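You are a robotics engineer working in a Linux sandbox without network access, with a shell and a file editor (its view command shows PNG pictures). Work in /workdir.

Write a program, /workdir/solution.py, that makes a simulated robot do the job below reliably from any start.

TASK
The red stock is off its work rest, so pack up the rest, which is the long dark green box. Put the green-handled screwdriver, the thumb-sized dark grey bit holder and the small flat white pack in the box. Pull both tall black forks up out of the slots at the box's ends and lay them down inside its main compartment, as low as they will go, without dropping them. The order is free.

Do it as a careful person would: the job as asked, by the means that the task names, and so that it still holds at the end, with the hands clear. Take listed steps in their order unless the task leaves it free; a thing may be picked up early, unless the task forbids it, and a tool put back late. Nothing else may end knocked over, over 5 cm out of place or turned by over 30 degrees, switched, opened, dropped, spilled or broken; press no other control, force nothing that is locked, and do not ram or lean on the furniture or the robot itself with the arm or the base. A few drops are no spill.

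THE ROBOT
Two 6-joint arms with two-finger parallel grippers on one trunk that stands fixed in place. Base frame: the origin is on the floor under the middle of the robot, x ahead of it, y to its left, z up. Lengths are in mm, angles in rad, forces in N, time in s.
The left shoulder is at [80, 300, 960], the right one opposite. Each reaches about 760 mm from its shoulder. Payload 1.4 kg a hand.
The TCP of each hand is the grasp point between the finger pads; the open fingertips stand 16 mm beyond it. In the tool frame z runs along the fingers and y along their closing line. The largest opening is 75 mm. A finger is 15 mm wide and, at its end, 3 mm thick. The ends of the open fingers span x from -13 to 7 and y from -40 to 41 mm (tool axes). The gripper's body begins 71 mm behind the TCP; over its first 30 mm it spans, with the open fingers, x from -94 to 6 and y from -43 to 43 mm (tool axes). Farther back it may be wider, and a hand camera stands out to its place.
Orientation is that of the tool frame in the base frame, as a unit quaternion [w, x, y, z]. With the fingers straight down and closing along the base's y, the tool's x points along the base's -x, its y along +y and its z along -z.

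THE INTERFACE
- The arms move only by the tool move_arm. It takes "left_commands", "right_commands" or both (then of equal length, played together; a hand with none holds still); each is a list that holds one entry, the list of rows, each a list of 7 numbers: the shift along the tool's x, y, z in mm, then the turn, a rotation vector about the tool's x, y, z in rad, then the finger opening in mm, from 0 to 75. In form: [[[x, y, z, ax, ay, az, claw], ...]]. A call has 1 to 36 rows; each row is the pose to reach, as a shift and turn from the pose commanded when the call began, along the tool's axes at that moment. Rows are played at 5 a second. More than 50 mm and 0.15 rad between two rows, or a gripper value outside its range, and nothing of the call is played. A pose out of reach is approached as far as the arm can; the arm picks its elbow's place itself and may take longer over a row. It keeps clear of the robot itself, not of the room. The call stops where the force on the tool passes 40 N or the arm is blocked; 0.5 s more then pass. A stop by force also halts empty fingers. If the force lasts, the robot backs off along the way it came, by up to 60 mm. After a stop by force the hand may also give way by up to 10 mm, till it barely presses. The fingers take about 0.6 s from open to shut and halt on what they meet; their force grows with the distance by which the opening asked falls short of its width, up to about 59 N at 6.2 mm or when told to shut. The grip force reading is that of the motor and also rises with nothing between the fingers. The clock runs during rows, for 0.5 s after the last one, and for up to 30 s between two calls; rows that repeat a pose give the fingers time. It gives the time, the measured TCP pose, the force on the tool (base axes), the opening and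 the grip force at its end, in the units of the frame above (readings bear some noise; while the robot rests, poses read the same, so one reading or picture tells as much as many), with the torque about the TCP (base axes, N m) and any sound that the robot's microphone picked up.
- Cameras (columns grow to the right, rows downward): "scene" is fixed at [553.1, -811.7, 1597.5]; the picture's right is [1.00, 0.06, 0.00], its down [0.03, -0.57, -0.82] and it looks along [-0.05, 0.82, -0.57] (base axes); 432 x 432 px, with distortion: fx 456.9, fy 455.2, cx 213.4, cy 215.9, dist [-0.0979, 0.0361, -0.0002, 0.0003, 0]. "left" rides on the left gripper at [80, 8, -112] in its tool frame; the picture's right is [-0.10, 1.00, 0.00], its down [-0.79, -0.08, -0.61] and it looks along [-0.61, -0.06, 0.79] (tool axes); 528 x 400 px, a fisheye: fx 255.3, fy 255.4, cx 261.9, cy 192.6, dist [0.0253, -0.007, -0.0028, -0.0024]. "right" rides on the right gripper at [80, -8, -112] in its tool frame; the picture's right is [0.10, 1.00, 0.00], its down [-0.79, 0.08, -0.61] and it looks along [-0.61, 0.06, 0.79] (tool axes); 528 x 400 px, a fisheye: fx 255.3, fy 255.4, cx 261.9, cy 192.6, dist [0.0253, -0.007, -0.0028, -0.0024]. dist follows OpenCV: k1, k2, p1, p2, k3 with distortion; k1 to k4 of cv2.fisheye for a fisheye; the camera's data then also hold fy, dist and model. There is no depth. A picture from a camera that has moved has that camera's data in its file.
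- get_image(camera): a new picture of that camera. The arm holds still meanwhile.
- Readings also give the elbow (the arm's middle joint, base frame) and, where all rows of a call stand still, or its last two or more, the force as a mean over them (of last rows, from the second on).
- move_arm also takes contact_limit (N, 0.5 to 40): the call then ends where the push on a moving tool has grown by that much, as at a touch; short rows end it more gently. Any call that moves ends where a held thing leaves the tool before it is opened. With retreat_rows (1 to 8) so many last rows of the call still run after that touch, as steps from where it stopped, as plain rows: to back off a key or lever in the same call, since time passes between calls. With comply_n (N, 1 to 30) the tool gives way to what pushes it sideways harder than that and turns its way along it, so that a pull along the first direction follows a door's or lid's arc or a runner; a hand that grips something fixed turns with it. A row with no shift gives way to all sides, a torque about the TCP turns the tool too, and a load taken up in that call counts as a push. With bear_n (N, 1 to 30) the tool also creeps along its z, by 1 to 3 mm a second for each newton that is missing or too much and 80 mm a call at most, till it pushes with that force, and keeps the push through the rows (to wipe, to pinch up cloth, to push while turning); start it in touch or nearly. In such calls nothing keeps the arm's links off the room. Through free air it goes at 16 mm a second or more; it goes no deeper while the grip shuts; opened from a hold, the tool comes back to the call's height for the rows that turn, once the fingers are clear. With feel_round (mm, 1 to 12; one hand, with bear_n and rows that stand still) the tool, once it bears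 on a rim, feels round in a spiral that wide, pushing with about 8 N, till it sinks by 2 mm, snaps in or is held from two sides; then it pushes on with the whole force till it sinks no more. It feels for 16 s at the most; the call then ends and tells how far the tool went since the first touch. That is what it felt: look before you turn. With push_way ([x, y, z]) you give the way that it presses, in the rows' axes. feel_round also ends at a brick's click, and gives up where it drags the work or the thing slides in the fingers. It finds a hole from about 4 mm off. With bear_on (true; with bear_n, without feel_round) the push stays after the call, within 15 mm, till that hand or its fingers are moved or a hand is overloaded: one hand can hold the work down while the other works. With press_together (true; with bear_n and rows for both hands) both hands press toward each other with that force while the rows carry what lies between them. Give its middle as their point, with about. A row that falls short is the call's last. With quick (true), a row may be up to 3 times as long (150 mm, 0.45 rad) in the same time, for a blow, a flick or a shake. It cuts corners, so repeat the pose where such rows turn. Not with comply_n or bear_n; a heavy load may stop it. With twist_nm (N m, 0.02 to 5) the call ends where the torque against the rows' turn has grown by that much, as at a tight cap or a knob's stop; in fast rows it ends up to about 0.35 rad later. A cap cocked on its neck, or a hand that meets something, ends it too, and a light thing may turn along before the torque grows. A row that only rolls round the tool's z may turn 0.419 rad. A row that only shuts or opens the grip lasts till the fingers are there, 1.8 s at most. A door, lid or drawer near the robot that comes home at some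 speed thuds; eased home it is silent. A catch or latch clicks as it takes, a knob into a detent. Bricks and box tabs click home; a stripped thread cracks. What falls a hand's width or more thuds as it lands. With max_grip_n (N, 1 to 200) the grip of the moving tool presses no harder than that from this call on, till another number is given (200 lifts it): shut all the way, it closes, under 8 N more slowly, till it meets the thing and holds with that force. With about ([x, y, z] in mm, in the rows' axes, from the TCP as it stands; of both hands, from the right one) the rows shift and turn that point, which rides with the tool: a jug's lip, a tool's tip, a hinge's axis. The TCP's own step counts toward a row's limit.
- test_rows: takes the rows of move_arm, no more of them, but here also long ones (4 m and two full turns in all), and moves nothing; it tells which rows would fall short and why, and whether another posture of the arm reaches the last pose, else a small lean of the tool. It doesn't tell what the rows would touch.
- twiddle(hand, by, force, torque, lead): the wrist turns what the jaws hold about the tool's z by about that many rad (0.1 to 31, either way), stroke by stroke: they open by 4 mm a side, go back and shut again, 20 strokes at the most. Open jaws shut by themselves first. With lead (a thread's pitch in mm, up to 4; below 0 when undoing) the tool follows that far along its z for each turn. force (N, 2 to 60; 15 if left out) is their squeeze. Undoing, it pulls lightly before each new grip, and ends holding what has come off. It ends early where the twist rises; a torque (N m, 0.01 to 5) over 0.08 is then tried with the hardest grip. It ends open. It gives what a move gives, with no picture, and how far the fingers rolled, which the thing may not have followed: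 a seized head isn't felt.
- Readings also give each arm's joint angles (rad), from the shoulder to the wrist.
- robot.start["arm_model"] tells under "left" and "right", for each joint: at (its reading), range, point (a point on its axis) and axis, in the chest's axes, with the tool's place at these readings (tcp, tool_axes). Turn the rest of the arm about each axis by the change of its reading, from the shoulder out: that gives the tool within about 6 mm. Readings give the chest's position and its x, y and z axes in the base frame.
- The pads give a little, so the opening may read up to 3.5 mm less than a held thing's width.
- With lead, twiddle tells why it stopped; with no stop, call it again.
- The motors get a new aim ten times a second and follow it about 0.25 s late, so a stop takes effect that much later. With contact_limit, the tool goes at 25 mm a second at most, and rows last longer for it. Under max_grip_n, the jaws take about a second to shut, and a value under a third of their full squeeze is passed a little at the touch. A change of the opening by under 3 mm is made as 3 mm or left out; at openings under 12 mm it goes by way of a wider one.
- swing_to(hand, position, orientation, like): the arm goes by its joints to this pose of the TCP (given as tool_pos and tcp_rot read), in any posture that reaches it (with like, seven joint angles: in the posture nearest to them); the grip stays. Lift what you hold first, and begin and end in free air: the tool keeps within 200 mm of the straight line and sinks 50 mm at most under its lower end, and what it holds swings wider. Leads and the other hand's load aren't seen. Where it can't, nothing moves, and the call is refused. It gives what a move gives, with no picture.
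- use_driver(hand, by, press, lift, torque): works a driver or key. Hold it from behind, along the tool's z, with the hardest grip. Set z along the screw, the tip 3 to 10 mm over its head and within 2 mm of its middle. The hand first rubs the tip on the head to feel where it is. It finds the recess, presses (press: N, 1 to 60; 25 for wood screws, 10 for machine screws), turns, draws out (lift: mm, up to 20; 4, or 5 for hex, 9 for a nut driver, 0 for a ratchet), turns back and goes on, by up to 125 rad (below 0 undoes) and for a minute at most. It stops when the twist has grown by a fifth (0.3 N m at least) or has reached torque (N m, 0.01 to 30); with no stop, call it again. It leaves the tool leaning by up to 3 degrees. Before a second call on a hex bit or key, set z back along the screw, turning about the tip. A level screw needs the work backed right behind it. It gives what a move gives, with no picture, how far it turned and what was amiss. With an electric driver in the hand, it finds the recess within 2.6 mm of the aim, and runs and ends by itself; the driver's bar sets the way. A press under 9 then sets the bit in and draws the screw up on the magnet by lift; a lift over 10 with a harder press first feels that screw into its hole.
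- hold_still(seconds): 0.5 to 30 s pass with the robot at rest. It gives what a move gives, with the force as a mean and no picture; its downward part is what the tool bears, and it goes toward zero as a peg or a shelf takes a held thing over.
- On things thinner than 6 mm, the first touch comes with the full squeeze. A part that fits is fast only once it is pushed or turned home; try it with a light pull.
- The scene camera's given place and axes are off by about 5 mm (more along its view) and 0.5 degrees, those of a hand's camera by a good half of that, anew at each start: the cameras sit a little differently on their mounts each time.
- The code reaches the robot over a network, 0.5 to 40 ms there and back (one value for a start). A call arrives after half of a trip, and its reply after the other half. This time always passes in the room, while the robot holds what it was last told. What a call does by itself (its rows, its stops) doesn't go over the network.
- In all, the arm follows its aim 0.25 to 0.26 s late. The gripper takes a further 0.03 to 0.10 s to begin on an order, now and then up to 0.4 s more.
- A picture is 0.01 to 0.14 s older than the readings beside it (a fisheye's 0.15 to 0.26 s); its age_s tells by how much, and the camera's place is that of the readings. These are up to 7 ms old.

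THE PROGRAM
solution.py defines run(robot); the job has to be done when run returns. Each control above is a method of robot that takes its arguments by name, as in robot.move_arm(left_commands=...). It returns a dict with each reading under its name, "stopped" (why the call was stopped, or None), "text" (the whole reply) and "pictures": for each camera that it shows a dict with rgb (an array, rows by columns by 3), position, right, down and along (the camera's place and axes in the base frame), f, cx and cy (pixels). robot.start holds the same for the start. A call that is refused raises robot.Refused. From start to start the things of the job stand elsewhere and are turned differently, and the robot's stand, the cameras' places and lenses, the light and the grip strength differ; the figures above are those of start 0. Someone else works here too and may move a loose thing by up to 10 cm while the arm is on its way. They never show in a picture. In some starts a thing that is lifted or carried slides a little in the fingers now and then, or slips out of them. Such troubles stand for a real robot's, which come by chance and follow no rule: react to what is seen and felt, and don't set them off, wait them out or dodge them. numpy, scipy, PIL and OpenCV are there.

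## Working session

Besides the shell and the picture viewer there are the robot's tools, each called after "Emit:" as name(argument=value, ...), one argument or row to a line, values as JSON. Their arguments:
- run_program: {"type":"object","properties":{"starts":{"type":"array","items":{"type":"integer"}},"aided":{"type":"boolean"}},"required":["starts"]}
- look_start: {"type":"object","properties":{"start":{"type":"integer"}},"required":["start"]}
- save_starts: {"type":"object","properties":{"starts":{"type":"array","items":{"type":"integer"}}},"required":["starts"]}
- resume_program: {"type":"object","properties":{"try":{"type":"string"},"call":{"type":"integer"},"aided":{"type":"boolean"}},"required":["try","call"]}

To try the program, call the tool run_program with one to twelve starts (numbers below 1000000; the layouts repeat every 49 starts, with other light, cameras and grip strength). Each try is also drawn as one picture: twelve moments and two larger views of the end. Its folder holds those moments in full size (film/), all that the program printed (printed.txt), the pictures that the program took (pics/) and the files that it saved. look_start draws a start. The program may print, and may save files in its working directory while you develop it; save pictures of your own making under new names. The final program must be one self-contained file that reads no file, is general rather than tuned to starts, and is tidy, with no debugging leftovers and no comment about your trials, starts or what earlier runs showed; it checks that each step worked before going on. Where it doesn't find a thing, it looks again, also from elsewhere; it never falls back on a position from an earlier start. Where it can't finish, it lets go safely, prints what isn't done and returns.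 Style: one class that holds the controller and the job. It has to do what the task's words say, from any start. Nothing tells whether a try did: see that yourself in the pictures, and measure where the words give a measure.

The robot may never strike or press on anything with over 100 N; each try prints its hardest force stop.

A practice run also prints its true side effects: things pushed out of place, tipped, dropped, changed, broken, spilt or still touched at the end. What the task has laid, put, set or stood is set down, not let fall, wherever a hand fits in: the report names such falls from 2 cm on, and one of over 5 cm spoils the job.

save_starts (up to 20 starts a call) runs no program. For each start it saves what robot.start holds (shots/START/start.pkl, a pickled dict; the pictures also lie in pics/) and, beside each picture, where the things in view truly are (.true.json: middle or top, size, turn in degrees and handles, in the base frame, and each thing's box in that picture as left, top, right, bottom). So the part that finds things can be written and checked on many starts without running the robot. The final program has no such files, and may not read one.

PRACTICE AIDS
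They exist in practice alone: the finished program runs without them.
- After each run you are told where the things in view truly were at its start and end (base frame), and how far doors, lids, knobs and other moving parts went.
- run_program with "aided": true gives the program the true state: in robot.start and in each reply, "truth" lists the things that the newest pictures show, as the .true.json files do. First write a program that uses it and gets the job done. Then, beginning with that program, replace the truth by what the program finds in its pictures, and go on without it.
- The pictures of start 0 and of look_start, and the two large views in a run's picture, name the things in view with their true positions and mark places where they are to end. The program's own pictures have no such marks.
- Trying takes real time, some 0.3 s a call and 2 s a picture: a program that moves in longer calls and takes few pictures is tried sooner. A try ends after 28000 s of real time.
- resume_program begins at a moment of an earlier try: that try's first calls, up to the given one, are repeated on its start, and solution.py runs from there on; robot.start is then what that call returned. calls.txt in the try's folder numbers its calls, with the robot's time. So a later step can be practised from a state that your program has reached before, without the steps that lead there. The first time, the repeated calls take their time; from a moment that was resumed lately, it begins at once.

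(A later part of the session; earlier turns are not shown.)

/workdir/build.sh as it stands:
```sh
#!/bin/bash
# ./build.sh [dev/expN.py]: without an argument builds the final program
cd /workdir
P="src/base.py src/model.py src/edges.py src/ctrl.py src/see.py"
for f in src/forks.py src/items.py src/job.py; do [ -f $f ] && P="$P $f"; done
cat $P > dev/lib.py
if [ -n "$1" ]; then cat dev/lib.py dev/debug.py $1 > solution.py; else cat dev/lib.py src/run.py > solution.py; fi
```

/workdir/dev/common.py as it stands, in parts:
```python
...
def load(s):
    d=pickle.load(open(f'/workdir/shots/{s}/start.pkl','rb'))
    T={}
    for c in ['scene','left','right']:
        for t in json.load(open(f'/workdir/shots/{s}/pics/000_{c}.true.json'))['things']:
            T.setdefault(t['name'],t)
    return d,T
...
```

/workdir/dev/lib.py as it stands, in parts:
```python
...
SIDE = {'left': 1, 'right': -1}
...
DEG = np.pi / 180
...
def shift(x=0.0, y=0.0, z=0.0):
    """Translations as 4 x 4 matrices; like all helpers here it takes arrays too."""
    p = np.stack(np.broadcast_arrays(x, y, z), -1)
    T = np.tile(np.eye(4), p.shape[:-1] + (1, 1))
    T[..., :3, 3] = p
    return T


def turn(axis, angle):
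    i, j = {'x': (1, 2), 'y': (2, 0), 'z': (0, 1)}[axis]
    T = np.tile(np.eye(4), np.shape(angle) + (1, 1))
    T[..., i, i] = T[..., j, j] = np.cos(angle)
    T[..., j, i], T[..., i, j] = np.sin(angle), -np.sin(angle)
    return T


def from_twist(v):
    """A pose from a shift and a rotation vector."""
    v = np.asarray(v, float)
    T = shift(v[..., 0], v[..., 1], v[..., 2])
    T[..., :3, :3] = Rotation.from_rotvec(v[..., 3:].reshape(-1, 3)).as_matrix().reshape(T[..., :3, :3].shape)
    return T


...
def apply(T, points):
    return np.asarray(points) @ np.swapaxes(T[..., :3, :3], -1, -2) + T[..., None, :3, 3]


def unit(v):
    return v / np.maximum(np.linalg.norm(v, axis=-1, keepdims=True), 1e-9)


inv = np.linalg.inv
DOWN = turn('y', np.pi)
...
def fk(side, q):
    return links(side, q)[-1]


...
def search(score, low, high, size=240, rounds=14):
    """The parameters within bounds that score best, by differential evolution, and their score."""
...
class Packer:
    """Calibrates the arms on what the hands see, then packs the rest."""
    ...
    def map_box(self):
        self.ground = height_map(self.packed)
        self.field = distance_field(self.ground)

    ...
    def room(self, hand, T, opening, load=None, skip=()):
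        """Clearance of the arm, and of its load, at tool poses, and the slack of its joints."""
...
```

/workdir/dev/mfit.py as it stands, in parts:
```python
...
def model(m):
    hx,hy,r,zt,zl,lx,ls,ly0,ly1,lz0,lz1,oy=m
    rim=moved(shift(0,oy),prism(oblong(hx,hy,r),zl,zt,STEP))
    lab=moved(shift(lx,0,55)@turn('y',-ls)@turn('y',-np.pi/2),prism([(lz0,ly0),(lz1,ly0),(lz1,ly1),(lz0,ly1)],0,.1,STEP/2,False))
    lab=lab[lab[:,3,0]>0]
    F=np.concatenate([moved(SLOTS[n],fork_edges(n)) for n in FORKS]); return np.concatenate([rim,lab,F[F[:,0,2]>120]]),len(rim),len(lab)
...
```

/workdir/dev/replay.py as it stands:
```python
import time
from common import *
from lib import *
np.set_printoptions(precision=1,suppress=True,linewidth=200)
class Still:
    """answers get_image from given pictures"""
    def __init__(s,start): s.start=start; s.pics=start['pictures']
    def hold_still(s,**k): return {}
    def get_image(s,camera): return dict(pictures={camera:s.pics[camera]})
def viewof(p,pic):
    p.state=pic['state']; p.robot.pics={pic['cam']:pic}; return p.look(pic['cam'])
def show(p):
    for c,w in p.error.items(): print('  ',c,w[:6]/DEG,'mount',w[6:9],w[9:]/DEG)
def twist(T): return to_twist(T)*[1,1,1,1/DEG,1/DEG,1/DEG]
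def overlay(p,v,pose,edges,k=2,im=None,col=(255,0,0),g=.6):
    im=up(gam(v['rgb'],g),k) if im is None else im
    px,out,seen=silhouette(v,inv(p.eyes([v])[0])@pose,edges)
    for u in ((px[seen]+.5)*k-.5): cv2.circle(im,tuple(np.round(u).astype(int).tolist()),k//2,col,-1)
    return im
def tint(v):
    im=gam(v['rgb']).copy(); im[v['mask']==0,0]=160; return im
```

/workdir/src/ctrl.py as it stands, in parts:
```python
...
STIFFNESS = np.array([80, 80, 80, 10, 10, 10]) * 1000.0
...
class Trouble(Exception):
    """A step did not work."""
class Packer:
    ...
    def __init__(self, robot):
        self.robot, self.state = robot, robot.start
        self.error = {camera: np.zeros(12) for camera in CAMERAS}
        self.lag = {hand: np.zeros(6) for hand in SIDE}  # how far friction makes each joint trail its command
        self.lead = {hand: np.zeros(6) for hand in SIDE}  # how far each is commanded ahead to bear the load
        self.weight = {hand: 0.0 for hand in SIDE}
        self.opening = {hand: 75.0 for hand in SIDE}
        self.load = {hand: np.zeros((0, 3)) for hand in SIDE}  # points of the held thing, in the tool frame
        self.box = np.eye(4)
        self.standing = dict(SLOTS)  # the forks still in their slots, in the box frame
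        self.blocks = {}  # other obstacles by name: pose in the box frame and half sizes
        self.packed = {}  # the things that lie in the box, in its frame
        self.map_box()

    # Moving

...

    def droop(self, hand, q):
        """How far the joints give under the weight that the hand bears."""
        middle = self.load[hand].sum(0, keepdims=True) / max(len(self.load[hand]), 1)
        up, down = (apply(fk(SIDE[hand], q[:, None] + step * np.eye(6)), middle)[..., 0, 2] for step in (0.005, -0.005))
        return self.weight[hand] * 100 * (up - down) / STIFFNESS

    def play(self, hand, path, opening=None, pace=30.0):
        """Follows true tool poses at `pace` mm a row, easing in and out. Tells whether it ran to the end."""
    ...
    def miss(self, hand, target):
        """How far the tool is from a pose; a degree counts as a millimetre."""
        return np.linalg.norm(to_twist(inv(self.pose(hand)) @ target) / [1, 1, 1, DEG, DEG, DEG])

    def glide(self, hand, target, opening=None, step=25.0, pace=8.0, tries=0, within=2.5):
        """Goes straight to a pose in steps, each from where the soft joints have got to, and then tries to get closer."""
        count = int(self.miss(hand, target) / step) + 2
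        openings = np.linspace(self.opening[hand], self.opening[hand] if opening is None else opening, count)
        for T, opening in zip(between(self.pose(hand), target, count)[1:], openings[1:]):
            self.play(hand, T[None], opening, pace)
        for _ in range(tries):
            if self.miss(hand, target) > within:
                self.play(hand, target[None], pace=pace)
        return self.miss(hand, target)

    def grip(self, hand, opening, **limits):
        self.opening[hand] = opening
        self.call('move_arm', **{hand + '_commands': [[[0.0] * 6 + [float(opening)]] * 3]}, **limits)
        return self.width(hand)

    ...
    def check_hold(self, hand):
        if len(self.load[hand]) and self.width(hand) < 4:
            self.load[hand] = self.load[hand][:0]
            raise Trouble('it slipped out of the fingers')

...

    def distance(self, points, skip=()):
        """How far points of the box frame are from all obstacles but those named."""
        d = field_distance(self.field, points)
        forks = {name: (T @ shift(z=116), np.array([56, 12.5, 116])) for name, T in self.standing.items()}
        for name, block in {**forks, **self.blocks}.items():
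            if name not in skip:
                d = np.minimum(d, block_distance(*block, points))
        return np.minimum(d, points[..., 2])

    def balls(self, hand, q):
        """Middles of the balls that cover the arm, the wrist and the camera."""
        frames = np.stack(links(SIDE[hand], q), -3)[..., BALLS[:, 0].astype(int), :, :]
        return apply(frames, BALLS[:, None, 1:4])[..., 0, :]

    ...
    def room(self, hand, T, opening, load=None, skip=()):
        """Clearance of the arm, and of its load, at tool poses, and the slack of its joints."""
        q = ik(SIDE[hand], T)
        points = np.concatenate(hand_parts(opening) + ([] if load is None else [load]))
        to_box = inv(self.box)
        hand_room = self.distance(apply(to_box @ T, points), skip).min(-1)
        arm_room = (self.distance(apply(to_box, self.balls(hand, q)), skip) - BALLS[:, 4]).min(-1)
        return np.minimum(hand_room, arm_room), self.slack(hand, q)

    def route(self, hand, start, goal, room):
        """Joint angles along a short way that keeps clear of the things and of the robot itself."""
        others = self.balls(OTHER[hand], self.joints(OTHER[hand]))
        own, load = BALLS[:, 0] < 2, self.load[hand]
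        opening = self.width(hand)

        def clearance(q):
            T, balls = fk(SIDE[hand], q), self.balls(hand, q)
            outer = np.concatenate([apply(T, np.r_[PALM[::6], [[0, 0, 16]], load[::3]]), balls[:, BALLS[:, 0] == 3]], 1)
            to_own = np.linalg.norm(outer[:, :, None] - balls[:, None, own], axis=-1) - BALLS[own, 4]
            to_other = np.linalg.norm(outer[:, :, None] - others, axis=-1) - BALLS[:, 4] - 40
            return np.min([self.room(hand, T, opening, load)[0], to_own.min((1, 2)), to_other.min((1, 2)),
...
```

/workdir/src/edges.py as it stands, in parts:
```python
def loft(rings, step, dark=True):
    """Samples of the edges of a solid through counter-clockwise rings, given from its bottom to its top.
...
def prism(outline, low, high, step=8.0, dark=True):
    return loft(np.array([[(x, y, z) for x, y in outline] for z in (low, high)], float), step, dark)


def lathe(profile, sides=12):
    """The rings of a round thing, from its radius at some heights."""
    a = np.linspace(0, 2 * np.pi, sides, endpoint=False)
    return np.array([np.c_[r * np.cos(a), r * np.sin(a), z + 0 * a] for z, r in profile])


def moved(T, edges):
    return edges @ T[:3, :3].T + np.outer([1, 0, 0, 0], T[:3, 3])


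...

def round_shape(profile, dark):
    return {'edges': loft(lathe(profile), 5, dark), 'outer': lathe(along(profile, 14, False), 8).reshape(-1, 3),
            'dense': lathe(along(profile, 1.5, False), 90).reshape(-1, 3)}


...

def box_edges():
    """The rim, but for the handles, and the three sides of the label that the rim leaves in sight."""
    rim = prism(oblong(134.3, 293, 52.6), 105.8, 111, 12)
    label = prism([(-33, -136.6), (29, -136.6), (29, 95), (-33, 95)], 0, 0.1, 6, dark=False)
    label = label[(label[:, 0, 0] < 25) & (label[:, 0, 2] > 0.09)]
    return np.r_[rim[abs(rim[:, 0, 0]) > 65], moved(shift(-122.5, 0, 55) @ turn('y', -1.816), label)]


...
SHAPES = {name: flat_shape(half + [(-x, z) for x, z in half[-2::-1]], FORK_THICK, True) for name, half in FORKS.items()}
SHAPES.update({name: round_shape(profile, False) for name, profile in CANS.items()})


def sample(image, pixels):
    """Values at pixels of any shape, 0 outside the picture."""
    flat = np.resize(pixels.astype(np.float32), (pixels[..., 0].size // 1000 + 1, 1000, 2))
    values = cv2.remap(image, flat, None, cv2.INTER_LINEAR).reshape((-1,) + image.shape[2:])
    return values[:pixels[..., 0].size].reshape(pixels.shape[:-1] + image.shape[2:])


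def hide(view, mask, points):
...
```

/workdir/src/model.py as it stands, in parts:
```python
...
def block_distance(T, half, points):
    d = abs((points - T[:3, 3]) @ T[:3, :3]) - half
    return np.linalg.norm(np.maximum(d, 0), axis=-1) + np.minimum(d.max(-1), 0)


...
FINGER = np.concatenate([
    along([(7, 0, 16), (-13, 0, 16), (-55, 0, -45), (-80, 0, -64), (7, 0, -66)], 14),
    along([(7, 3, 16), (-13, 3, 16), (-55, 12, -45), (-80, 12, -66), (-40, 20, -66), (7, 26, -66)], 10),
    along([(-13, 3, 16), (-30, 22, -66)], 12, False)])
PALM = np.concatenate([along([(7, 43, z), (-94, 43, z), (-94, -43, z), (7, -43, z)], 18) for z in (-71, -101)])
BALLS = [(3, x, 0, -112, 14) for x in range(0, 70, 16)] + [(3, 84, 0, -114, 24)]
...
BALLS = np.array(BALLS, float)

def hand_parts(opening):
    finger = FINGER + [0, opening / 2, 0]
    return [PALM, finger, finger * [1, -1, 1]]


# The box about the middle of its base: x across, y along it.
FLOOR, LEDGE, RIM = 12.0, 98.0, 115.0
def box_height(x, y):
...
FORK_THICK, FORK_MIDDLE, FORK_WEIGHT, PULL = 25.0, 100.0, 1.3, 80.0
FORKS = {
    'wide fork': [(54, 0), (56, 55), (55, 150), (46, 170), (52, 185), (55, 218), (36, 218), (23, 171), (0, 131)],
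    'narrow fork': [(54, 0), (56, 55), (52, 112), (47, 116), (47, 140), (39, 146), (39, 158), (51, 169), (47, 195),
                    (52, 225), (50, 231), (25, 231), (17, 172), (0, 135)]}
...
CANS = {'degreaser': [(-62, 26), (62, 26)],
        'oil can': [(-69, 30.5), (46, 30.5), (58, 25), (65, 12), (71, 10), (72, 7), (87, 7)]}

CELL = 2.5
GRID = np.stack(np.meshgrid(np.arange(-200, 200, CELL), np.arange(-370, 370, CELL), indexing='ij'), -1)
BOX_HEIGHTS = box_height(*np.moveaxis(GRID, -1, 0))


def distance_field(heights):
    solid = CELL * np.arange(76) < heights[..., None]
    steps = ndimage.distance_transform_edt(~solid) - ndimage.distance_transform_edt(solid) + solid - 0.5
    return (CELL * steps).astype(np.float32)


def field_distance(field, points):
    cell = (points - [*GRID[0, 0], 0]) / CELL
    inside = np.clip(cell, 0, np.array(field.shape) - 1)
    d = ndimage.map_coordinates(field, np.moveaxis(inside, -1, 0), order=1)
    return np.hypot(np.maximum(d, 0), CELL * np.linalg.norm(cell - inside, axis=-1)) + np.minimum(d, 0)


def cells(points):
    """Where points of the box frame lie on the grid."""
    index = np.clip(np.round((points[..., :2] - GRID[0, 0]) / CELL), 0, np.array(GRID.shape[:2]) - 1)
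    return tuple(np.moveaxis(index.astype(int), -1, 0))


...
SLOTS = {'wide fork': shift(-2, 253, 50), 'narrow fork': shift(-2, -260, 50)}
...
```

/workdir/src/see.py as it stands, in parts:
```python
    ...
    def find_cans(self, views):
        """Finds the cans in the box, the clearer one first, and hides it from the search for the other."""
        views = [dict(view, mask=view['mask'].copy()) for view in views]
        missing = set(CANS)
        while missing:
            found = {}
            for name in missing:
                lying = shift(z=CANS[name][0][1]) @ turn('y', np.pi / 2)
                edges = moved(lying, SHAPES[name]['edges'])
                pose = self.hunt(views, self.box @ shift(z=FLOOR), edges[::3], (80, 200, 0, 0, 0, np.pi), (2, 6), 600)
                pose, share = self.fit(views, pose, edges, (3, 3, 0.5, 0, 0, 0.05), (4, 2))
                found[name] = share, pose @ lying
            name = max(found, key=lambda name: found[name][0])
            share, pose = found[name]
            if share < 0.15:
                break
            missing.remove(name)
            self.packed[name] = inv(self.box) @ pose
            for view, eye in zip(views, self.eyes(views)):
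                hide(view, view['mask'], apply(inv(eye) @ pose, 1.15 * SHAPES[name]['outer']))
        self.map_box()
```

View /workdir/view/a.png

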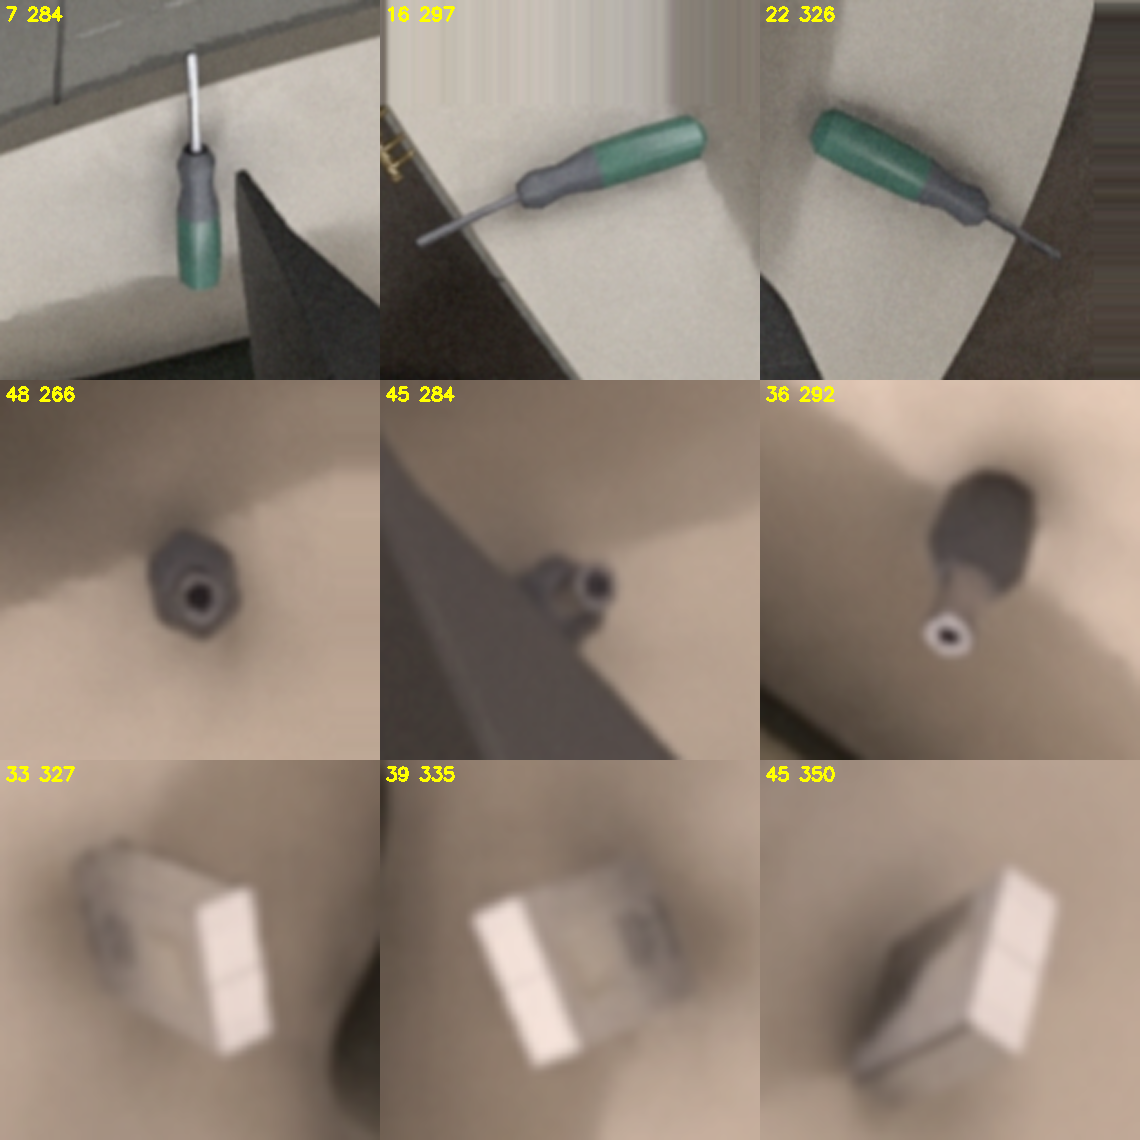

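```bash
cd /workdir; cat > dev/t25.py <<'E'
from replay import *
import sys
d,T=load(14)
p=Packer(Still(d))
def lying(x,y,yaw,r): return shift(x,y,12+r)@turn('z',yaw*DEG)@turn('y',np.pi/2)
p.packed={'degreaser':lying(24.8,1.6,26,26),'oil can':lying(0,112.5,-93,30.5)}; p.map_box()
for b,hand in [((680,110),'left'),((680,-90),'left'),((680,-90),'right'),((630,-40),'left')][int(sys.argv[1])::2]:
    p.box=shift(*b,900)
    for z in (32,50):
      for y in (-100,0,60,120,180):
        def pose(X): return p.box@shift(X[:,0],y,z)@from_twist(np.c_[0*X[:,:3],X[:,1:3],0*X[:,0]])@turn('z',X[:,3])@DOWN
        def score(X):
            c,s=p.room(hand,pose(X),36.); return np.minimum(c,15)+np.minimum(s-5,0)
        X,v=search(score,(-85,-1,-1.2,-2.5),(-45,1,0.2,2.5),160,16)
        print(b,hand,'z',z,'y',y,'clear %.0f x %.0f'%(v,X[0]),'tiltx, tilty, roll',X[1:]/DEG,flush=True)
E
cd dev; (OMP_NUM_THREADS=1 python3 t25.py 0 > /tmp/a0 & OMP_NUM_THREADS=1 python3 t25.py 1 > /tmp/a1; wait); cat /tmp/a0 /tmp/a1
```

```text
(680, 110) left z 32 y -100 clear -5 x -57 tiltx, tilty, roll [  3.1 -50.5  -1.5]
(680, 110) left z 32 y 0 clear -2 x -71 tiltx, tilty, roll [ -2.1 -33.1   0.8]
(680, 110) left z 32 y 60 clear -1 x -76 tiltx, tilty, roll [ -6.5 -26.7   0.6]
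(680, 110) left z 32 y 120 clear 0 x -78 tiltx, tilty, roll [ -3.3 -24.9  -1.2]
(680, 110) left z 32 y 180 clear -2 x -71 tiltx, tilty, roll [  0.3 -32.7  -0.2]
(680, 110) left z 50 y -100 clear 0 x -46 tiltx, tilty, roll [-34.8 -24.   78. ]
(680, 110) left z 50 y 0 clear 7 x -69 tiltx, tilty, roll [-13.6 -31.7  -3.2]
(680, 110) left z 50 y 60 clear 10 x -68 tiltx, tilty, roll [ -9.2 -29.9  -2.6]
(680, 110) left z 50 y 120 clear 12 x -69 tiltx, tilty, roll [ -2.9 -28.7  -0.8]
(680, 110) left z 50 y 180 clear 2 x -49 tiltx, tilty, roll [ 14.3 -32.  -33. ]
(680, -90) right z 32 y -100 clear -2 x -48 tiltx, tilty, roll [ -0.  -21.  -90.7]
(680, -90) right z 32 y 0 clear -3 x -72 tiltx, tilty, roll [  9.3 -32.3  -2.1]
(680, -90) right z 32 y 60 clear -5 x -57 tiltx, tilty, roll [  0.9 -50.8  -0.6]
(680, -90) right z 32 y 120 clear -5 x -56 tiltx, tilty, roll [  6.7 -51.   -1.7]
(680, -90) right z 32 y 180 clear -9 x -70 tiltx, tilty, roll [ 28.2 -44.9  12.1]
(680, -90) right z 50 y -100 clear 11 x -69 tiltx, tilty, roll [  6.6 -29.5   1.7]
(680, -90) right z 50 y 0 clear 6 x -68 tiltx, tilty, roll [ 14.3 -33.    3.2]
(680, -90) right z 50 y 60 clear 2 x -65 tiltx, tilty, roll [ 16.2 -38.2   6.9]
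(680, -90) right z 50 y 120 clear -1 x -62 tiltx, tilty, roll [ 20.4 -42.6  -5.9]
(680, -90) right z 50 y 180 clear -3 x -50 tiltx, tilty, roll [ 15.8 -58.4  -4. ]
(680, -90) left z 32 y -100 clear -13 x -79 tiltx, tilty, roll [-20.2 -56.3  68.3]
(680, -90) left z 32 y 0 clear -9 x -68 tiltx, tilty, roll [-31.7 -41.7   2.6]
(680, -90) left z 32 y 60 clear -5 x -56 tiltx, tilty, roll [ -7.1 -50.7   2.3]
(680, -90) left z 32 y 120 clear -5 x -56 tiltx, tilty, roll [ -1.7 -51.1   1.1]
(680, -90) left z 32 y 180 clear -2 x -72 tiltx, tilty, roll [ -7.7 -32.6   2.2]
(680, -90) left z 50 y -100 clear -9 x -84 tiltx, tilty, roll [-43.2 -54.1 -19.6]
(680, -90) left z 50 y 0 clear -3 x -55 tiltx, tilty, roll [-18.8 -54.4   6. ]
(680, -90) left z 50 y 60 clear -1 x -62 tiltx, tilty, roll [-18.6 -44.1   4.1]
(680, -90) left z 50 y 120 clear 2 x -68 tiltx, tilty, roll [-19.5 -36.1  -6.3]
(680, -90) left z 50 y 180 clear -1 x -57 tiltx, tilty, roll [  3.5 -42.8  -5.9]
(630, -40) left z 32 y -100 clear -7 x -65 tiltx, tilty, roll [-25.  -43.8   4.1]
(630, -40) left z 32 y 0 clear -4 x -76 tiltx, tilty, roll [-19.4 -28.7   3.4]
(630, -40) left z 32 y 60 clear -1 x -79 tiltx, tilty, roll [-12.3 -25.1  -0.7]
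(630, -40) left z 32 y 120 clear 2 x -79 tiltx, tilty, roll [ -3.8 -22.9  -0.8]
(630, -40) left z 32 y 180 clear -1 x -71 tiltx, tilty, roll [ -0.2 -21.3  -9.4]
(630, -40) left z 50 y -100 clear -3 x -52 tiltx, tilty, roll [-14.5 -57.6   5.4]
(630, -40) left z 50 y 0 clear 5 x -73 tiltx, tilty, roll [-26.3 -27.    3.3]
(630, -40) left z 50 y 60 clear 10 x -74 tiltx, tilty, roll [-18.5 -25.2  -4.2]
(630, -40) left z 50 y 120 clear 14 x -75 tiltx, tilty, roll [-15.9 -20.6  -2.9]
(630, -40) left z 50 y 180 clear 2 x -81 tiltx, tilty, roll [-14.1 -16.6 -18.4]
```

```bash
cd /workdir
python3 - <<'E'
import re
s=open('src/model.py').read()
s=s.replace('''CELL = 2.5
''','''# The small things about their middles.
SCREWDRIVER = [(-40, 8), (-36, 11.5), (-15, 12.5), (12, 11), (30, 7.5), (40, 9), (48, 7), (50, 2.5), (102, 2.5)]
BIT_HOLDER = [(-20, 10.5), (11, 10.5), (13, 5), (32, 5)]
PACK = np.array([18.0, 7.0, 25.0])

CELL = 2.5
''')
s=s.replace('''BOX_HEIGHTS = box_height(*np.moveaxis(GRID, -1, 0))


def distance_field(heights):
    solid = CELL * np.arange(76) < heights[..., None]
''','''BOX_HEIGHTS = box_height(*np.moveaxis(GRID, -1, 0))
LEVELS = CELL * np.arange(76)
UNDER_RIM = (abs(GRID[..., :1]) > 106 + 0.2 * LEVELS) & (LEVELS < 90)


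def distance_field(heights):
    solid = (LEVELS < heights[..., None]) & ~UNDER_RIM
''')
open('src/model.py','w').write(s)

s=open('src/edges.py').read()
s=s.replace('''def box_edges():''','''def pack_shape():
    """The sides of the pack are as pale as the bench, so only its upper face counts as an outline."""
    grid = np.mgrid[-1:1:25j, -1:1:11j, -1:1:35j].reshape(3, -1).T * PACK
    coarse = np.mgrid[-1:1:4j, -1:1:2j, -1:1:5j].reshape(3, -1).T * PACK
    lies = []
    for attitude in (np.eye(4), turn('x', np.pi / 2), turn('y', np.pi / 2)):
        x, y, z = abs(attitude[:3, :3] @ PACK)
        lies.append((shift(z=z) @ attitude, prism([(x, y), (-x, y), (-x, -y), (x, -y)], 2 * z - 0.1, 2 * z, 4, False)))
    return {'outer': coarse, 'dense': grid, 'lies': lies}


def box_edges():''')
s=s.replace('''def round_shape(profile, dark):
    return {'edges': loft(lathe(profile), 5, dark), 'outer': lathe(along(profile, 14, False), 8).reshape(-1, 3),
            'dense': lathe(along(profile, 1.5, False), 90).reshape(-1, 3)}
''','''def round_shape(profile, dark, stands=False, shown=None):
    """`lies` holds the attitudes in which a thing can rest on a top, each with the edges that show then."""
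    edges = loft(lathe(profile[:shown]), 5, dark)
    attitudes = [shift(z=-profile[0][0])] * stands + [shift(z=max(r for _, r in profile)) @ turn('y', np.pi / 2)]
    return {'edges': edges, 'lies': [(attitude, moved(attitude, edges)) for attitude in attitudes],
            'outer': lathe(along(profile, 14, False), 8).reshape(-1, 3),
            'dense': lathe(along(profile, 1.5, False), 90).reshape(-1, 3)}
''')
s=s.replace('''for name, profile in CANS.items()})
''','''for name, profile in CANS.items()})
SHAPES.update({'screwdriver': round_shape(SCREWDRIVER, True, False, 7), 'bit holder': round_shape(BIT_HOLDER, True, True, 2),
               'pack': pack_shape()})


def bounds(name, pose):
    """The block that encloses a thing: its middle's pose and its half sizes."""
    low, high = SHAPES[name]['outer'].min(0), SHAPES[name]['outer'].max(0)
    return pose @ shift(*(low + high) / 2), (high - low) / 2
''')
open('src/edges.py','w').write(s)

s=open('src/ctrl.py').read()
s=s.replace('''        self.weight = {hand: 0.0 for hand in SIDE}
        self.opening = {hand: 75.0 for hand in SIDE}
        self.load = {hand: np.zeros((0, 3)) for hand in SIDE}  # points of the held thing, in the tool frame
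        self.box = np.eye(4)
        self.standing = dict(SLOTS)  # the forks still in their slots, in the box frame
        self.blocks = {}  # other obstacles by name: pose in the box frame and half sizes
''','''        self.opening = {hand: 75.0 for hand in SIDE}
        self.held = {}  # by hand: the name of what it holds and the tool's pose in that thing's frame
        self.box = np.eye(4)
        self.standing = dict(SLOTS)  # the forks still in their slots, in the box frame
        self.blocks = {}  # other obstacles by name: pose and half sizes
''')
s=s.replace('''    def droop(self, hand, q):
        """How far the joints give under the weight that the hand bears."""
        middle = self.load[hand].sum(0, keepdims=True) / max(len(self.load[hand]), 1)
        up, down = (apply(fk(SIDE[hand], q[:, None] + step * np.eye(6)), middle)[..., 0, 2] for step in (0.005, -0.005))
        return self.weight[hand] * 100 * (up - down) / STIFFNESS
''','''    def load(self, hand):
        """Points of the held thing in the tool frame."""
        if hand not in self.held:
            return np.zeros((0, 3))
        name, grasp = self.held[hand]
        return apply(inv(grasp), SHAPES[name]['outer'])

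    def droop(self, hand, q):
        """How far the joints give under the weight of a held fork."""
        name, grasp = self.held.get(hand, (None, None))
        if name not in FORKS:
            return 0 * q
        middle = apply(inv(grasp), [[0, 0, FORK_MIDDLE]])
        up, down = (apply(fk(SIDE[hand], q[:, None] + step * np.eye(6)), middle)[..., 0, 2] for step in (0.005, -0.005))
        return FORK_WEIGHT * 100 * (up - down) / STIFFNESS
''')
a=s.index('    def glide('); b=s.index('    def grip(')
s=s[:a]+'''    def follow(self, hand, path, opening=None, pace=8.0, give_up=14.0):
        """Goes through poses one by one, each from where the soft joints have got to, unless it is held back."""
        openings = np.linspace(self.opening[hand], self.opening[hand] if opening is None else opening, len(path) + 1)
        for T, opening in zip(path, openings[1:]):
            self.play(hand, T[None], opening, pace)
            self.check_hold(hand)
            if self.miss(hand, T) > give_up:
                return False
        return True

    def settle(self, hand, target, within=2.5):
        for _ in range(3):
            if self.miss(hand, target) > within:
                self.play(hand, target[None], pace=8)
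        return self.miss(hand, target)

'''+s[b:]
s=s.replace('''        if len(self.load[hand]) and self.width(hand) < 4:
            self.load[hand] = self.load[hand][:0]
            raise''','''        if hand in self.held and self.width(hand) < 4:
            del self.held[hand]
            raise''')
a=s.index('    def distance('); b=s.index('    def balls(')
s=s[:a]+'''    def distance(self, points, skip=()):
        """How far points are from the bench and from all obstacles but those named."""
        d = np.minimum(field_distance(self.field, apply(inv(self.box), points)), points[..., 2] - self.box[2, 3])
        forks = {name: bounds(name, self.box @ pose) for name, pose in self.standing.items()}
        for name, block in {**forks, **self.blocks}.items():
            if name not in skip:
                d = np.minimum(d, block_distance(*block, points))
        return d

'''+s[b:]
s=s.replace('''        to_box = inv(self.box)
        hand_room = self.distance(apply(to_box @ T, points), skip).min(-1)
        arm_room = (self.distance(apply(to_box, self.balls(hand, q)), skip) - BALLS[:, 4]).min(-1)
        return np.minimum(hand_room, arm_room), self.slack(hand, q)
''','''        hand_room = self.distance(apply(T, points), skip).min(-1)
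        arm_room = (self.distance(self.balls(hand, q), skip) - BALLS[:, 4]).min(-1)
        return np.minimum(hand_room, arm_room), self.slack(hand, q)

    def way_out(self, hand, start, opening, least=5):
        """Tool poses from a tight place into free air; each step is chosen for the room that lies ahead."""
        path, load, ahead = [start], self.load(hand), np.array([0.5, 1, 2, 3])[:, None, None]

        def steps(X):
            return np.concatenate([12 * unit(X[..., :3]), X[..., 3:]], -1)

        def score(X):
            clear, slack = self.room(hand, path[-1] @ from_twist(ahead * steps(X)), opening, load, ['strip'])
            up_and_back = unit(X[:, :3]) @ (path[-1][2, :3] - [0, 0, 1])
            return ((np.minimum(slack - 5, 0) - 10 * np.exp(-clear / 10)).sum(0) + 2 * up_and_back
                    - 10 * np.linalg.norm(X[:, 3:], axis=1))

        while len(path) <= least or self.room(hand, path[-1], opening, load)[0] < 22:
            if len(path) > 25:
                raise Trouble(f'there is no free way for the {hand} hand')
            limit = np.repeat([1, 0.06], 3)
            path.append(path[-1] @ from_twist(steps(search(score, -limit, limit, 48, 7)[0])))
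        return np.array(path)
''')
s=s.replace("own, load = BALLS[:, 0] < 2, self.load[hand]","own, load = BALLS[:, 0] < 2, self.load(hand)")
open('src/ctrl.py','w').write(s)
s=open('src/see.py').read()
s=s.replace('''                lying = shift(z=CANS[name][0][1]) @ turn('y', np.pi / 2)
                edges = moved(lying, SHAPES[name]['edges'])
''','''                lying, edges = SHAPES[name]['lies'][0]
''')
open('src/see.py','w').write(s)
E
cat > src/items.py <<'E'

    # The small things

    def plan_item(self, hand, name, pose, grasp=None):
        """Chooses the grasp, unless it is given, and a place on the box's floor where the hand gets low enough."""
        points, swollen = SHAPES[name]['outer'], ndimage.maximum_filter(self.ground, 5)
        found = inv(self.box) @ pose
        attitude = shift(*-found[:3, 3]) @ found
        lowest = FLOOR - apply(attitude, points)[:, 2].min()
        spare = [bounds(fork, rest) for fork, rest in self.spared.items()]

        def poses(X):
            spin, along, pitch, depth, x, y, yaw, tilt_x, tilt_y, fall = X.T
            width = 22 + 0 * spin
            if name == 'pack':
                spin = np.round(spin / (np.pi / 2)) * np.pi / 2
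                width = 2 * np.hypot(PACK[0] * np.sin(spin), PACK[1] * np.cos(spin))
            held = turn('z', spin) @ shift(z=along) @ turn('y', pitch) @ shift(3, 0, -depth)
            rest = turn('x', tilt_x) @ turn('y', tilt_y) @ turn('z', yaw) @ attitude
            rest[:, 0, 3], rest[:, 1, 3] = x, y
            low = apply(rest, points)
            rest[:, 2, 3] = (swollen[cells(low)] - low[..., 2]).max(1) + fall
            return held if grasp is None else grasp + 0 * held, rest, width

        def score(X):
            held, rest, width = poses(X)
            clear, slack = self.room(hand, self.box @ rest @ held, width + 14, skip=['strip'])
            value = 3 * np.minimum(clear - 9, 0) + 2 * np.minimum(slack - 4, 0)
            if grasp is None:
                clear, slack = self.room(hand, pose @ held @ shift(z=[[-5], [-40]]), width + 30, skip=['strip', name])
                value += 3 * np.minimum(clear - 8, 0).min(0) + 2 * np.minimum(slack - 6, 0).min(0)
                value -= 60 * abs((pose @ held)[:, 2, 1]) + 0.5 * X[:, 3] + 0.1 * abs(X[:, 1])
            for block in spare:
                value += np.minimum(block_distance(*block, apply(rest, points)).min(1) - 6, 0)
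            return value - (rest[:, 2, 3] - lowest) - 20 * abs(np.arcsin(rest[:, 2, 2] * 0.999) - np.arcsin(attitude[2, 2] * 0.999))

        along = {'screwdriver': (-22, 10), 'bit holder': (-8, 6), 'pack': (-17, 17)}[name]
        low = [-np.pi, along[0], -np.pi, 0, -85, -210, -np.pi, -0.8, -0.8, 2]
        high = [np.pi, along[1], np.pi, 7, 60, 200, np.pi, 0.8, 0.8, 35]
        X, value = search(score, low, high, 400, 50)
        held, rest, width = (each[0] for each in poses(X[None]))
        return {'hand': hand, 'rest': rest, 'grasp': held, 'width': width, 'value': value, 'X': X}
E
python3 - <<'E'
s=open('/workdir/src/model.py').read()
s=s.replace('''def hand_parts(opening):
    finger = FINGER + [0, opening / 2, 0]
    return [PALM, finger, finger * [1, -1, 1]]
''','''def hand_parts(opening):
    """Points of the palm and of the two fingers."""
    half = np.multiply.outer(opening, [0, 0.5, 0])[..., None, :]
    return [PALM + 0 * half, FINGER + half, (FINGER + half) * [1, -1, 1]]
''')
open('/workdir/src/model.py','w').write(s)
s=open('/workdir/src/ctrl.py').read()
s=s.replace("points = np.concatenate(hand_parts(opening) + ([] if load is None else [load]))","points = np.concatenate(hand_parts(opening) + ([] if load is None else [load]), -2)")
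s=s.replace('''        self.map_box()

    # Moving''','''        self.spared = {}  # the places kept free for the forks
        self.map_box()

    # Moving''')
open('/workdir/src/ctrl.py','w').write(s)
E
cat > dev/t26.py <<'E'
from replay import *
import sys
def lying(x,y,yaw,r): return shift(x,y,12+r)@turn('z',yaw*DEG)@turn('y',np.pi/2)
def truepose(name,T):
    t=T[{'screwdriver':'green hex driver','bit holder':'grey bit holder','pack':'white patch pack'}[name]]; c=t['centre']
    if name=='screwdriver': return shift(c[0]+31,c[1],912.5)@turn('y',-np.pi/2)
    return shift(c[0],c[1],900)@turn('z',(t['yaw']+90)*DEG)@SHAPES[name]['lies'][0][0]
def desc(T): z=T[:3,2]; return '%s axis az %4.0f el %3.0f'%(np.round(T[:3,3]),np.arctan2(z[1],z[0])/DEG,np.arcsin(z[2]*.999)/DEG)
if __name__=='__main__':
  for n in [14,11,9,0,3,37][int(sys.argv[1])::2]:
    d,T=load(n); p=Packer(Still(d)); p.box=shift(*T['green range box']['centre'][:2],900)
    p.packed={'degreaser':lying(24.8,1.6,26,26),'oil can':lying(0,112.5,-93,30.5)}; p.map_box()
    wide=shift(20,-110,52)@turn('x',15*DEG)@turn('x',-np.pi/2)@shift(z=-100)
    p.spared={'wide fork':wide}
    for name in sys.argv[2:]:
        if name!='screwdriver':
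            p.packed.update({'wide fork':wide,'narrow fork':shift(-8,0,28)@wide}); p.spared={}; p.standing={}; p.map_box()
        pose=truepose(name,T)
        for hand in SIDE:
            t=time.time(); P=p.plan_item(hand,name,pose); X=P['X']; A=pose@P['grasp']; B=p.box@P['rest']@P['grasp']
            print(n,p.box[:2,3],name[:4],hand[0],'%4.0f'%P['value'],'along %3.0f depth %1.0f fall %2.0f w %2.0f'%(X[1],X[3],X[9],P['width']),desc(P['rest']),'pick tilt %2.0f place tilt %2.0f'%(np.arccos(-A[2,2])/DEG,np.arccos(-B[2,2])/DEG),'room',np.round(p.room(hand,B,P['width']+14)),'%.0fs'%(time.time()-t),flush=True)
E
./build.sh dev/exp4.py; cd dev; (OMP_NUM_THREADS=1 python3 t26.py 0 screwdriver pack 'bit holder' > /tmp/a0 & OMP_NUM_THREADS=1 python3 t26.py 1 screwdriver pack 'bit holder' > /tmp/a1; wait); cat /tmp/a0 /tmp/a1
```

```text
14 [680. 110.] scre l  -44 along   3 depth 7 fall  2 w 22 [-79.  67.  26.] axis az  -97 el   0 pick tilt  2 place tilt 23 room [-4. 25.] 7s
14 [680. 110.] scre r -145 along  10 depth 7 fall  2 w 22 [ -66. -171.   30.] axis az  104 el   7 pick tilt 48 place tilt 72 room [-4. 33.] 5s
14 [680. 110.] pack l   -6 along  17 depth 0 fall  2 w 14 [-62. 123.  40.] axis az    0 el  85 pick tilt 42 place tilt 37 room [10. 28.] 3s
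14 [680. 110.] pack r  -20 along  17 depth 1 fall  2 w 14 [ -71. -172.   40.] axis az  -79 el  75 pick tilt 35 place tilt 37 room [6. 3.] 4s
14 [680. 110.] bit  l   -9 along   6 depth 7 fall  4 w 22 [-62. 140.  37.] axis az    5 el  87 pick tilt 29 place tilt 29 room [9. 5.] 4s
14 [680. 110.] bit  r  -34 along   6 depth 0 fall  2 w 22 [ -62. -196.   34.] axis az  -19 el  87 pick tilt 40 place tilt 38 room [-1.  5.] 4s
9 [680. 160.] scre l  -47 along  10 depth 7 fall  3 w 22 [-83. 123.  28.] axis az   89 el   0 pick tilt  0 place tilt 39 room [-4. 32.] 7s
9 [680. 160.] scre r -169 along   9 depth 7 fall  7 w 22 [ -60. -168.   32.] axis az  100 el   2 pick tilt 57 place tilt 71 room [-3. 44.] 7s
9 [680. 160.] pack l   -4 along  17 depth 1 fall  2 w 36 [-61.  83.  39.] axis az   14 el  87 pick tilt 38 place tilt 37 room [ 9. 29.] 4s
9 [680. 160.] pack r  -37 along  17 depth 0 fall  2 w 14 [ -73. -198.   39.] axis az  -69 el  87 pick tilt 44 place tilt 44 room [-2. 19.] 4s
9 [680. 160.] bit  l   -7 along   6 depth 6 fall  2 w 22 [-65. 137.  34.] axis az  -80 el  86 pick tilt 27 place tilt 27 room [9. 5.] 4s
9 [680. 160.] bit  r  -37 along   4 depth 0 fall  2 w 22 [ -75. -162.   34.] axis az   75 el  87 pick tilt 47 place tilt 47 room [-3. 26.] 4s
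3 [630.  60.] scre l  -44 along   4 depth 7 fall  2 w 22 [-71.  11.  26.] axis az   78 el  -0 pick tilt  1 place tilt 23 room [-4. 26.] 7s
3 [630.  60.] scre r  -83 along  -2 depth 7 fall 14 w 22 [ 25. -76.  37.] axis az -130 el   0 pick tilt 53 place tilt 52 room [ 9. 14.] 7s
3 [630.  60.] pack l   -2 along   3 depth 0 fall  2 w 36 [-68. 126.  39.] axis az -174 el  87 pick tilt 18 place tilt 19 room [10.  4.] 3s
3 [630.  60.] pack r   -4 along  15 depth 2 fall  2 w 14 [ -73. -184.   39.] axis az  136 el  87 pick tilt 24 place tilt 25 room [ 9. 11.] 3s
3 [630.  60.] bit  l   -9 along   6 depth 5 fall  2 w 22 [-66.  59.  36.] axis az    1 el  81 pick tilt 35 place tilt 26 room [ 9. 16.] 3s
3 [630.  60.] bit  r  -16 along   6 depth 6 fall  2 w 22 [ -78. -166.   36.] axis az  -33 el  74 pick tilt 32 place tilt 21 room [8. 4.] 4s
11 [680. -90.] scre l  -50 along  10 depth 7 fall  5 w 22 [-76.  72.  30.] axis az   93 el   0 pick tilt  6 place tilt 44 room [-3. 14.] 7s
11 [680. -90.] scre r  -48 along  -6 depth 7 fall  7 w 22 [ 43. -67.  40.] axis az -127 el -10 pick tilt 39 place tilt 55 room [ 8. 10.] 7s
11 [680. -90.] pack l  -14 along  17 depth 7 fall  2 w 36 [-55. 139.  42.] axis az   25 el  79 pick tilt 53 place tilt 43 room [9. 4.] 4s
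11 [680. -90.] pack r   -6 along  17 depth 0 fall  3 w 14 [-66. -57.  40.] axis az  -49 el  86 pick tilt 35 place tilt 34 room [9. 7.] 4s
11 [680. -90.] bit  l  -38 along   6 depth 0 fall  2 w 22 [-84. 119.  34.] axis az -105 el  87 pick tilt 42 place tilt 42 room [-3. 23.] 4s
11 [680. -90.] bit  r  -16 along   6 depth 6 fall  3 w 22 [ -69. -165.   36.] axis az  -64 el  85 pick tilt 28 place tilt 27 room [6. 5.] 4s
0 [630. -40.] scre l  -44 along   4 depth 7 fall  2 w 22 [-62.  72.  25.] axis az  -98 el  -3 pick tilt  1 place tilt 21 room [-4. 10.] 7s
0 [630. -40.] scre r  -53 along  10 depth 7 fall  3 w 22 [ 60. -91.  39.] axis az  113 el  19 pick tilt 34 place tilt 41 room [ 9. 15.] 7s
0 [630. -40.] pack l   -4 along  16 depth 0 fall  2 w 36 [-61.  96.  39.] axis az  -68 el  87 pick tilt 34 place tilt 34 room [10. 10.] 3s
0 [630. -40.] pack r   -4 along  15 depth 0 fall  2 w 36 [-76. -86.  39.] axis az   98 el  87 pick tilt 23 place tilt 23 room [9. 9.] 3s
0 [630. -40.] bit  l   -6 along   6 depth 5 fall  2 w 22 [-67. 137.  34.] axis az   19 el  87 pick tilt 27 place tilt 25 room [9. 5.] 3s
0 [630. -40.] bit  r  -11 along   6 depth 7 fall  3 w 22 [ -75. -175.   36.] axis az  -43 el  83 pick tilt 25 place tilt 21 room [ 9. 23.] 3s
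37 [680.  10.] scre l  -46 along   9 depth 7 fall  2 w 22 [-64. 107.  26.] axis az   80 el  -1 pick tilt  2 place tilt 25 room [-4. 12.] 7s
37 [680.  10.] scre r  -76 along  10 depth 7 fall  4 w 22 [-65.  -5.  27.] axis az  -91 el  -1 pick tilt 51 place tilt 54 room [-4. 12.] 7s
37 [680.  10.] pack l   -4 along  17 depth 0 fall  2 w 36 [-63. 142.  39.] axis az  161 el  87 pick tilt 34 place tilt 34 room [9. 8.] 4s
37 [680.  10.] pack r  -11 along  17 depth 1 fall  4 w 36 [ -74. -174.   43.] axis az  -27 el  81 pick tilt 38 place tilt 31 room [9. 4.] 4s
37 [680.  10.] bit  l  -15 along   5 depth 7 fall  9 w 22 [-59. 140.  42.] axis az   69 el  84 pick tilt 35 place tilt 33 room [9. 8.] 4s
37 [680.  10.] bit  r  -22 along   6 depth 0 fall  5 w 22 [ -69. -181.   38.] axis az  -25 el  79 pick tilt 39 place tilt 30 room [5. 5.] 4s
```

```bash
cd /workdir; cat > src/items.py <<'E'

    # The small things

    def plan_item(self, hand, name, pose, grasp=None):
        """Chooses the grasp, unless it is given, and a place on the box's floor where the hand gets low enough."""
        points, swollen = SHAPES[name]['outer'], ndimage.maximum_filter(self.ground, 5)
        attitude = shift(*-pose[:3, 3]) @ pose
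        lowest = FLOOR - apply(attitude, points)[:, 2].min()
        level = pose[:3, abs(pose[2, :3]) < 0.7][:, -1]
        spare = [bounds(fork, rest) for fork, rest in self.spared.items()]
        stride = np.pi / 2 if name == 'pack' else np.pi if abs(pose[2, 2]) < 0.7 else 1e-3

        def poses(X):
            heading, pitch, along, depth, x, y, yaw, tilt_x, tilt_y, fall = X.T
            first = np.arctan2(level[1], level[0])
            heading = first + stride * np.round((heading - first) / stride)
            held = shift(z=along) @ inv(attitude) @ turn('z', heading) @ turn('y', -pitch) @ DOWN @ shift(3, 0, -depth)
            held = held if grasp is None else grasp + 0 * held
            rest = turn('x', tilt_x) @ turn('y', tilt_y) @ turn('z', yaw - heading) @ attitude
            rest[:, 0, 3], rest[:, 1, 3] = x, y
            low = apply(rest, points)
            rest[:, 2, 3] = (swollen[cells(low)] - low[..., 2]).max(1) + fall
            return held, rest, np.ptp(held[:, :3, 1] @ points.T, axis=1)

        def score(X):
            held, rest, width = poses(X)
            value = fitness(*self.room(hand, self.box @ rest @ held, width + 14, skip=['strip']))
            if grasp is None:
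                taking = pose @ held @ shift(z=[[-5], [-40]])
                value += fitness(*self.room(hand, taking, width + 30, skip=['strip', name])).min(0)
                value -= 0.5 * X[:, 3] + 0.1 * abs(X[:, 2]) + 100 * abs(np.sin(2 * np.arcsin(held[:, 2, 1] * 0.999)))
            for block in spare:
                value += np.minimum(block_distance(*block, apply(rest, points)).min(1) - 6, 0)
            return value - (rest[:, 2, 3] - lowest) - 20 * abs(np.arcsin(rest[:, 2, 2] * 0.999) - np.arcsin(attitude[2, 2] * 0.999))

        along = {'screwdriver': (-22, 10), 'bit holder': (-8, 6), 'pack': (-17, 17)}[name]
        low = [-np.pi, -1.1, along[0], 0, -85, -210, -2.6, -0.8, -0.8, 2]
        high = [np.pi, 1.1, along[1], 7, 60, 200, 2.6, 0.8, 0.8, 35]
        X, value = search(score, low, high, 600, 50)
        held, rest, width = (each[0] for each in poses(X[None]))
        return {'hand': hand, 'rest': rest, 'grasp': held, 'width': width, 'value': value, 'X': X}
E
cat >> src/model.py <<'E'


def fitness(clear, slack):
    """Zero for a pose with room to spare and joints well within their range, far below for one that is ruled out."""
    return 2 * np.minimum(clear - 9, 0) + 12 * np.minimum(clear - 4, 0) + np.minimum(slack - 5, 0) + 6 * np.minimum(slack - 1, 0)
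E
sed -i 's/(X\[1\],X\[3\],X\[9\]/(X[2],X[3],X[9]/' dev/t26.py
./build.sh dev/exp4.py; cd dev; (OMP_NUM_THREADS=1 python3 t26.py 0 screwdriver > /tmp/a0 & OMP_NUM_THREADS=1 python3 t26.py 1 screwdriver > /tmp/a1; wait); cat /tmp/a0 /tmp/a1
```

```text
Traceback (most recent call last):
  File "/workdir/dev/t26.py", line 20, in <module>
    t=time.time(); P=p.plan_item(hand,name,pose); X=P['X']; A=pose@P['grasp']; B=p.box@P['rest']@P['grasp']
                     ~~~~~~~~~~~^^^^^^^^^^^^^^^^
  File "/workdir/dev/lib.py", line 920, in plan_item
    level = pose[:3, abs(pose[2, :3]) < 0.7][:, -1]
            ~~~~^^^^^^^^^^^^^^^^^^^^^^^^^^^^
IndexError: boolean index did not match indexed array along axis 1; size of axis is 4 but size of corresponding boolean axis is 3
Traceback (most recent call last):
  File "/workdir/dev/t26.py", line 20, in <module>
    t=time.time(); P=p.plan_item(hand,name,pose); X=P['X']; A=pose@P['grasp']; B=p.box@P['rest']@P['grasp']
                     ~~~~~~~~~~~^^^^^^^^^^^^^^^^
  File "/workdir/dev/lib.py", line 920, in plan_item
    level = pose[:3, abs(pose[2, :3]) < 0.7][:, -1]
            ~~~~^^^^^^^^^^^^^^^^^^^^^^^^^^^^
IndexError: boolean index did not match indexed array along axis 1; size of axis is 4 but size of corresponding boolean axis is 3
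```

```bash
cd /workdir; sed -i 's/level = pose\[:3, abs(pose\[2, :3\]) < 0.7\]\[:, -1\]/level = pose[:3, 2] if abs(pose[2, 2]) < 0.7 else pose[:3, 0]/; s/ + 100 \* abs(np.sin(2 \* np.arcsin(held\[:, 2, 1\] \* 0.999)))//' src/items.py
./build.sh dev/exp4.py; cd dev; (OMP_NUM_THREADS=1 python3 t26.py 0 screwdriver > /tmp/a0 & OMP_NUM_THREADS=1 python3 t26.py 1 screwdriver > /tmp/a1; wait); cat /tmp/a0 /tmp/a1
```

```text
14 [680. 110.] scre l  -53 along   7 depth 7 fall 19 w 25 [-54. 122.  72.] axis az  -79 el  -1 pick tilt  0 place tilt 23 room [9. 7.] 11s
14 [680. 110.] scre r -1036 along  10 depth 7 fall  2 w 25 [ -31. -210.  119.] axis az  148 el  25 pick tilt 63 place tilt 45 room [9. 9.] 10s
9 [680. 160.] scre l  -51 along  -0 depth 7 fall  3 w 25 [-47.  42.  67.] axis az   82 el  -2 pick tilt  7 place tilt 27 room [9. 6.] 10s
9 [680. 160.] scre r -1521 along  10 depth 7 fall  2 w 25 [ -36. -171.   95.] axis az -143 el   4 pick tilt 55 place tilt 52 room [ 8. 13.] 9s
3 [630.  60.] scre l  -33 along -22 depth 7 fall  2 w 25 [-53.  49.  30.] axis az   85 el  -8 pick tilt 26 place tilt 35 room [4. 6.] 11s
3 [630.  60.] scre r -326 along  10 depth 7 fall  8 w 25 [  52. -174.   38.] axis az  144 el  12 pick tilt 47 place tilt 39 room [9. 5.] 11s
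11 [680. -90.] scre l  -61 along  10 depth 7 fall  2 w 25 [-36. 146.  76.] axis az  -93 el   6 pick tilt  4 place tilt 36 room [9. 5.] 11s
11 [680. -90.] scre r  -50 along  10 depth 7 fall  2 w 25 [ -21. -114.   37.] axis az -104 el  19 pick tilt 28 place tilt 30 room [9. 7.] 11s
0 [630. -40.] scre l  -51 along   7 depth 7 fall  6 w 25 [-54. 138.  63.] axis az -108 el   0 pick tilt  0 place tilt 19 room [5. 5.] 11s
0 [630. -40.] scre r  -38 along  -6 depth 7 fall  2 w 25 [ 25. -69.  32.] axis az -134 el  -9 pick tilt 35 place tilt 44 room [6. 6.] 11s
37 [680.  10.] scre l  -56 along   6 depth 7 fall 12 w 25 [-44. 143.  74.] axis az  -93 el   2 pick tilt  1 place tilt 28 room [9. 5.] 11s
37 [680.  10.] scre r -144 along  10 depth 7 fall 35 w 25 [ -28. -121.   90.] axis az  153 el  26 pick tilt 39 place tilt 32 room [9. 5.] 11s
```

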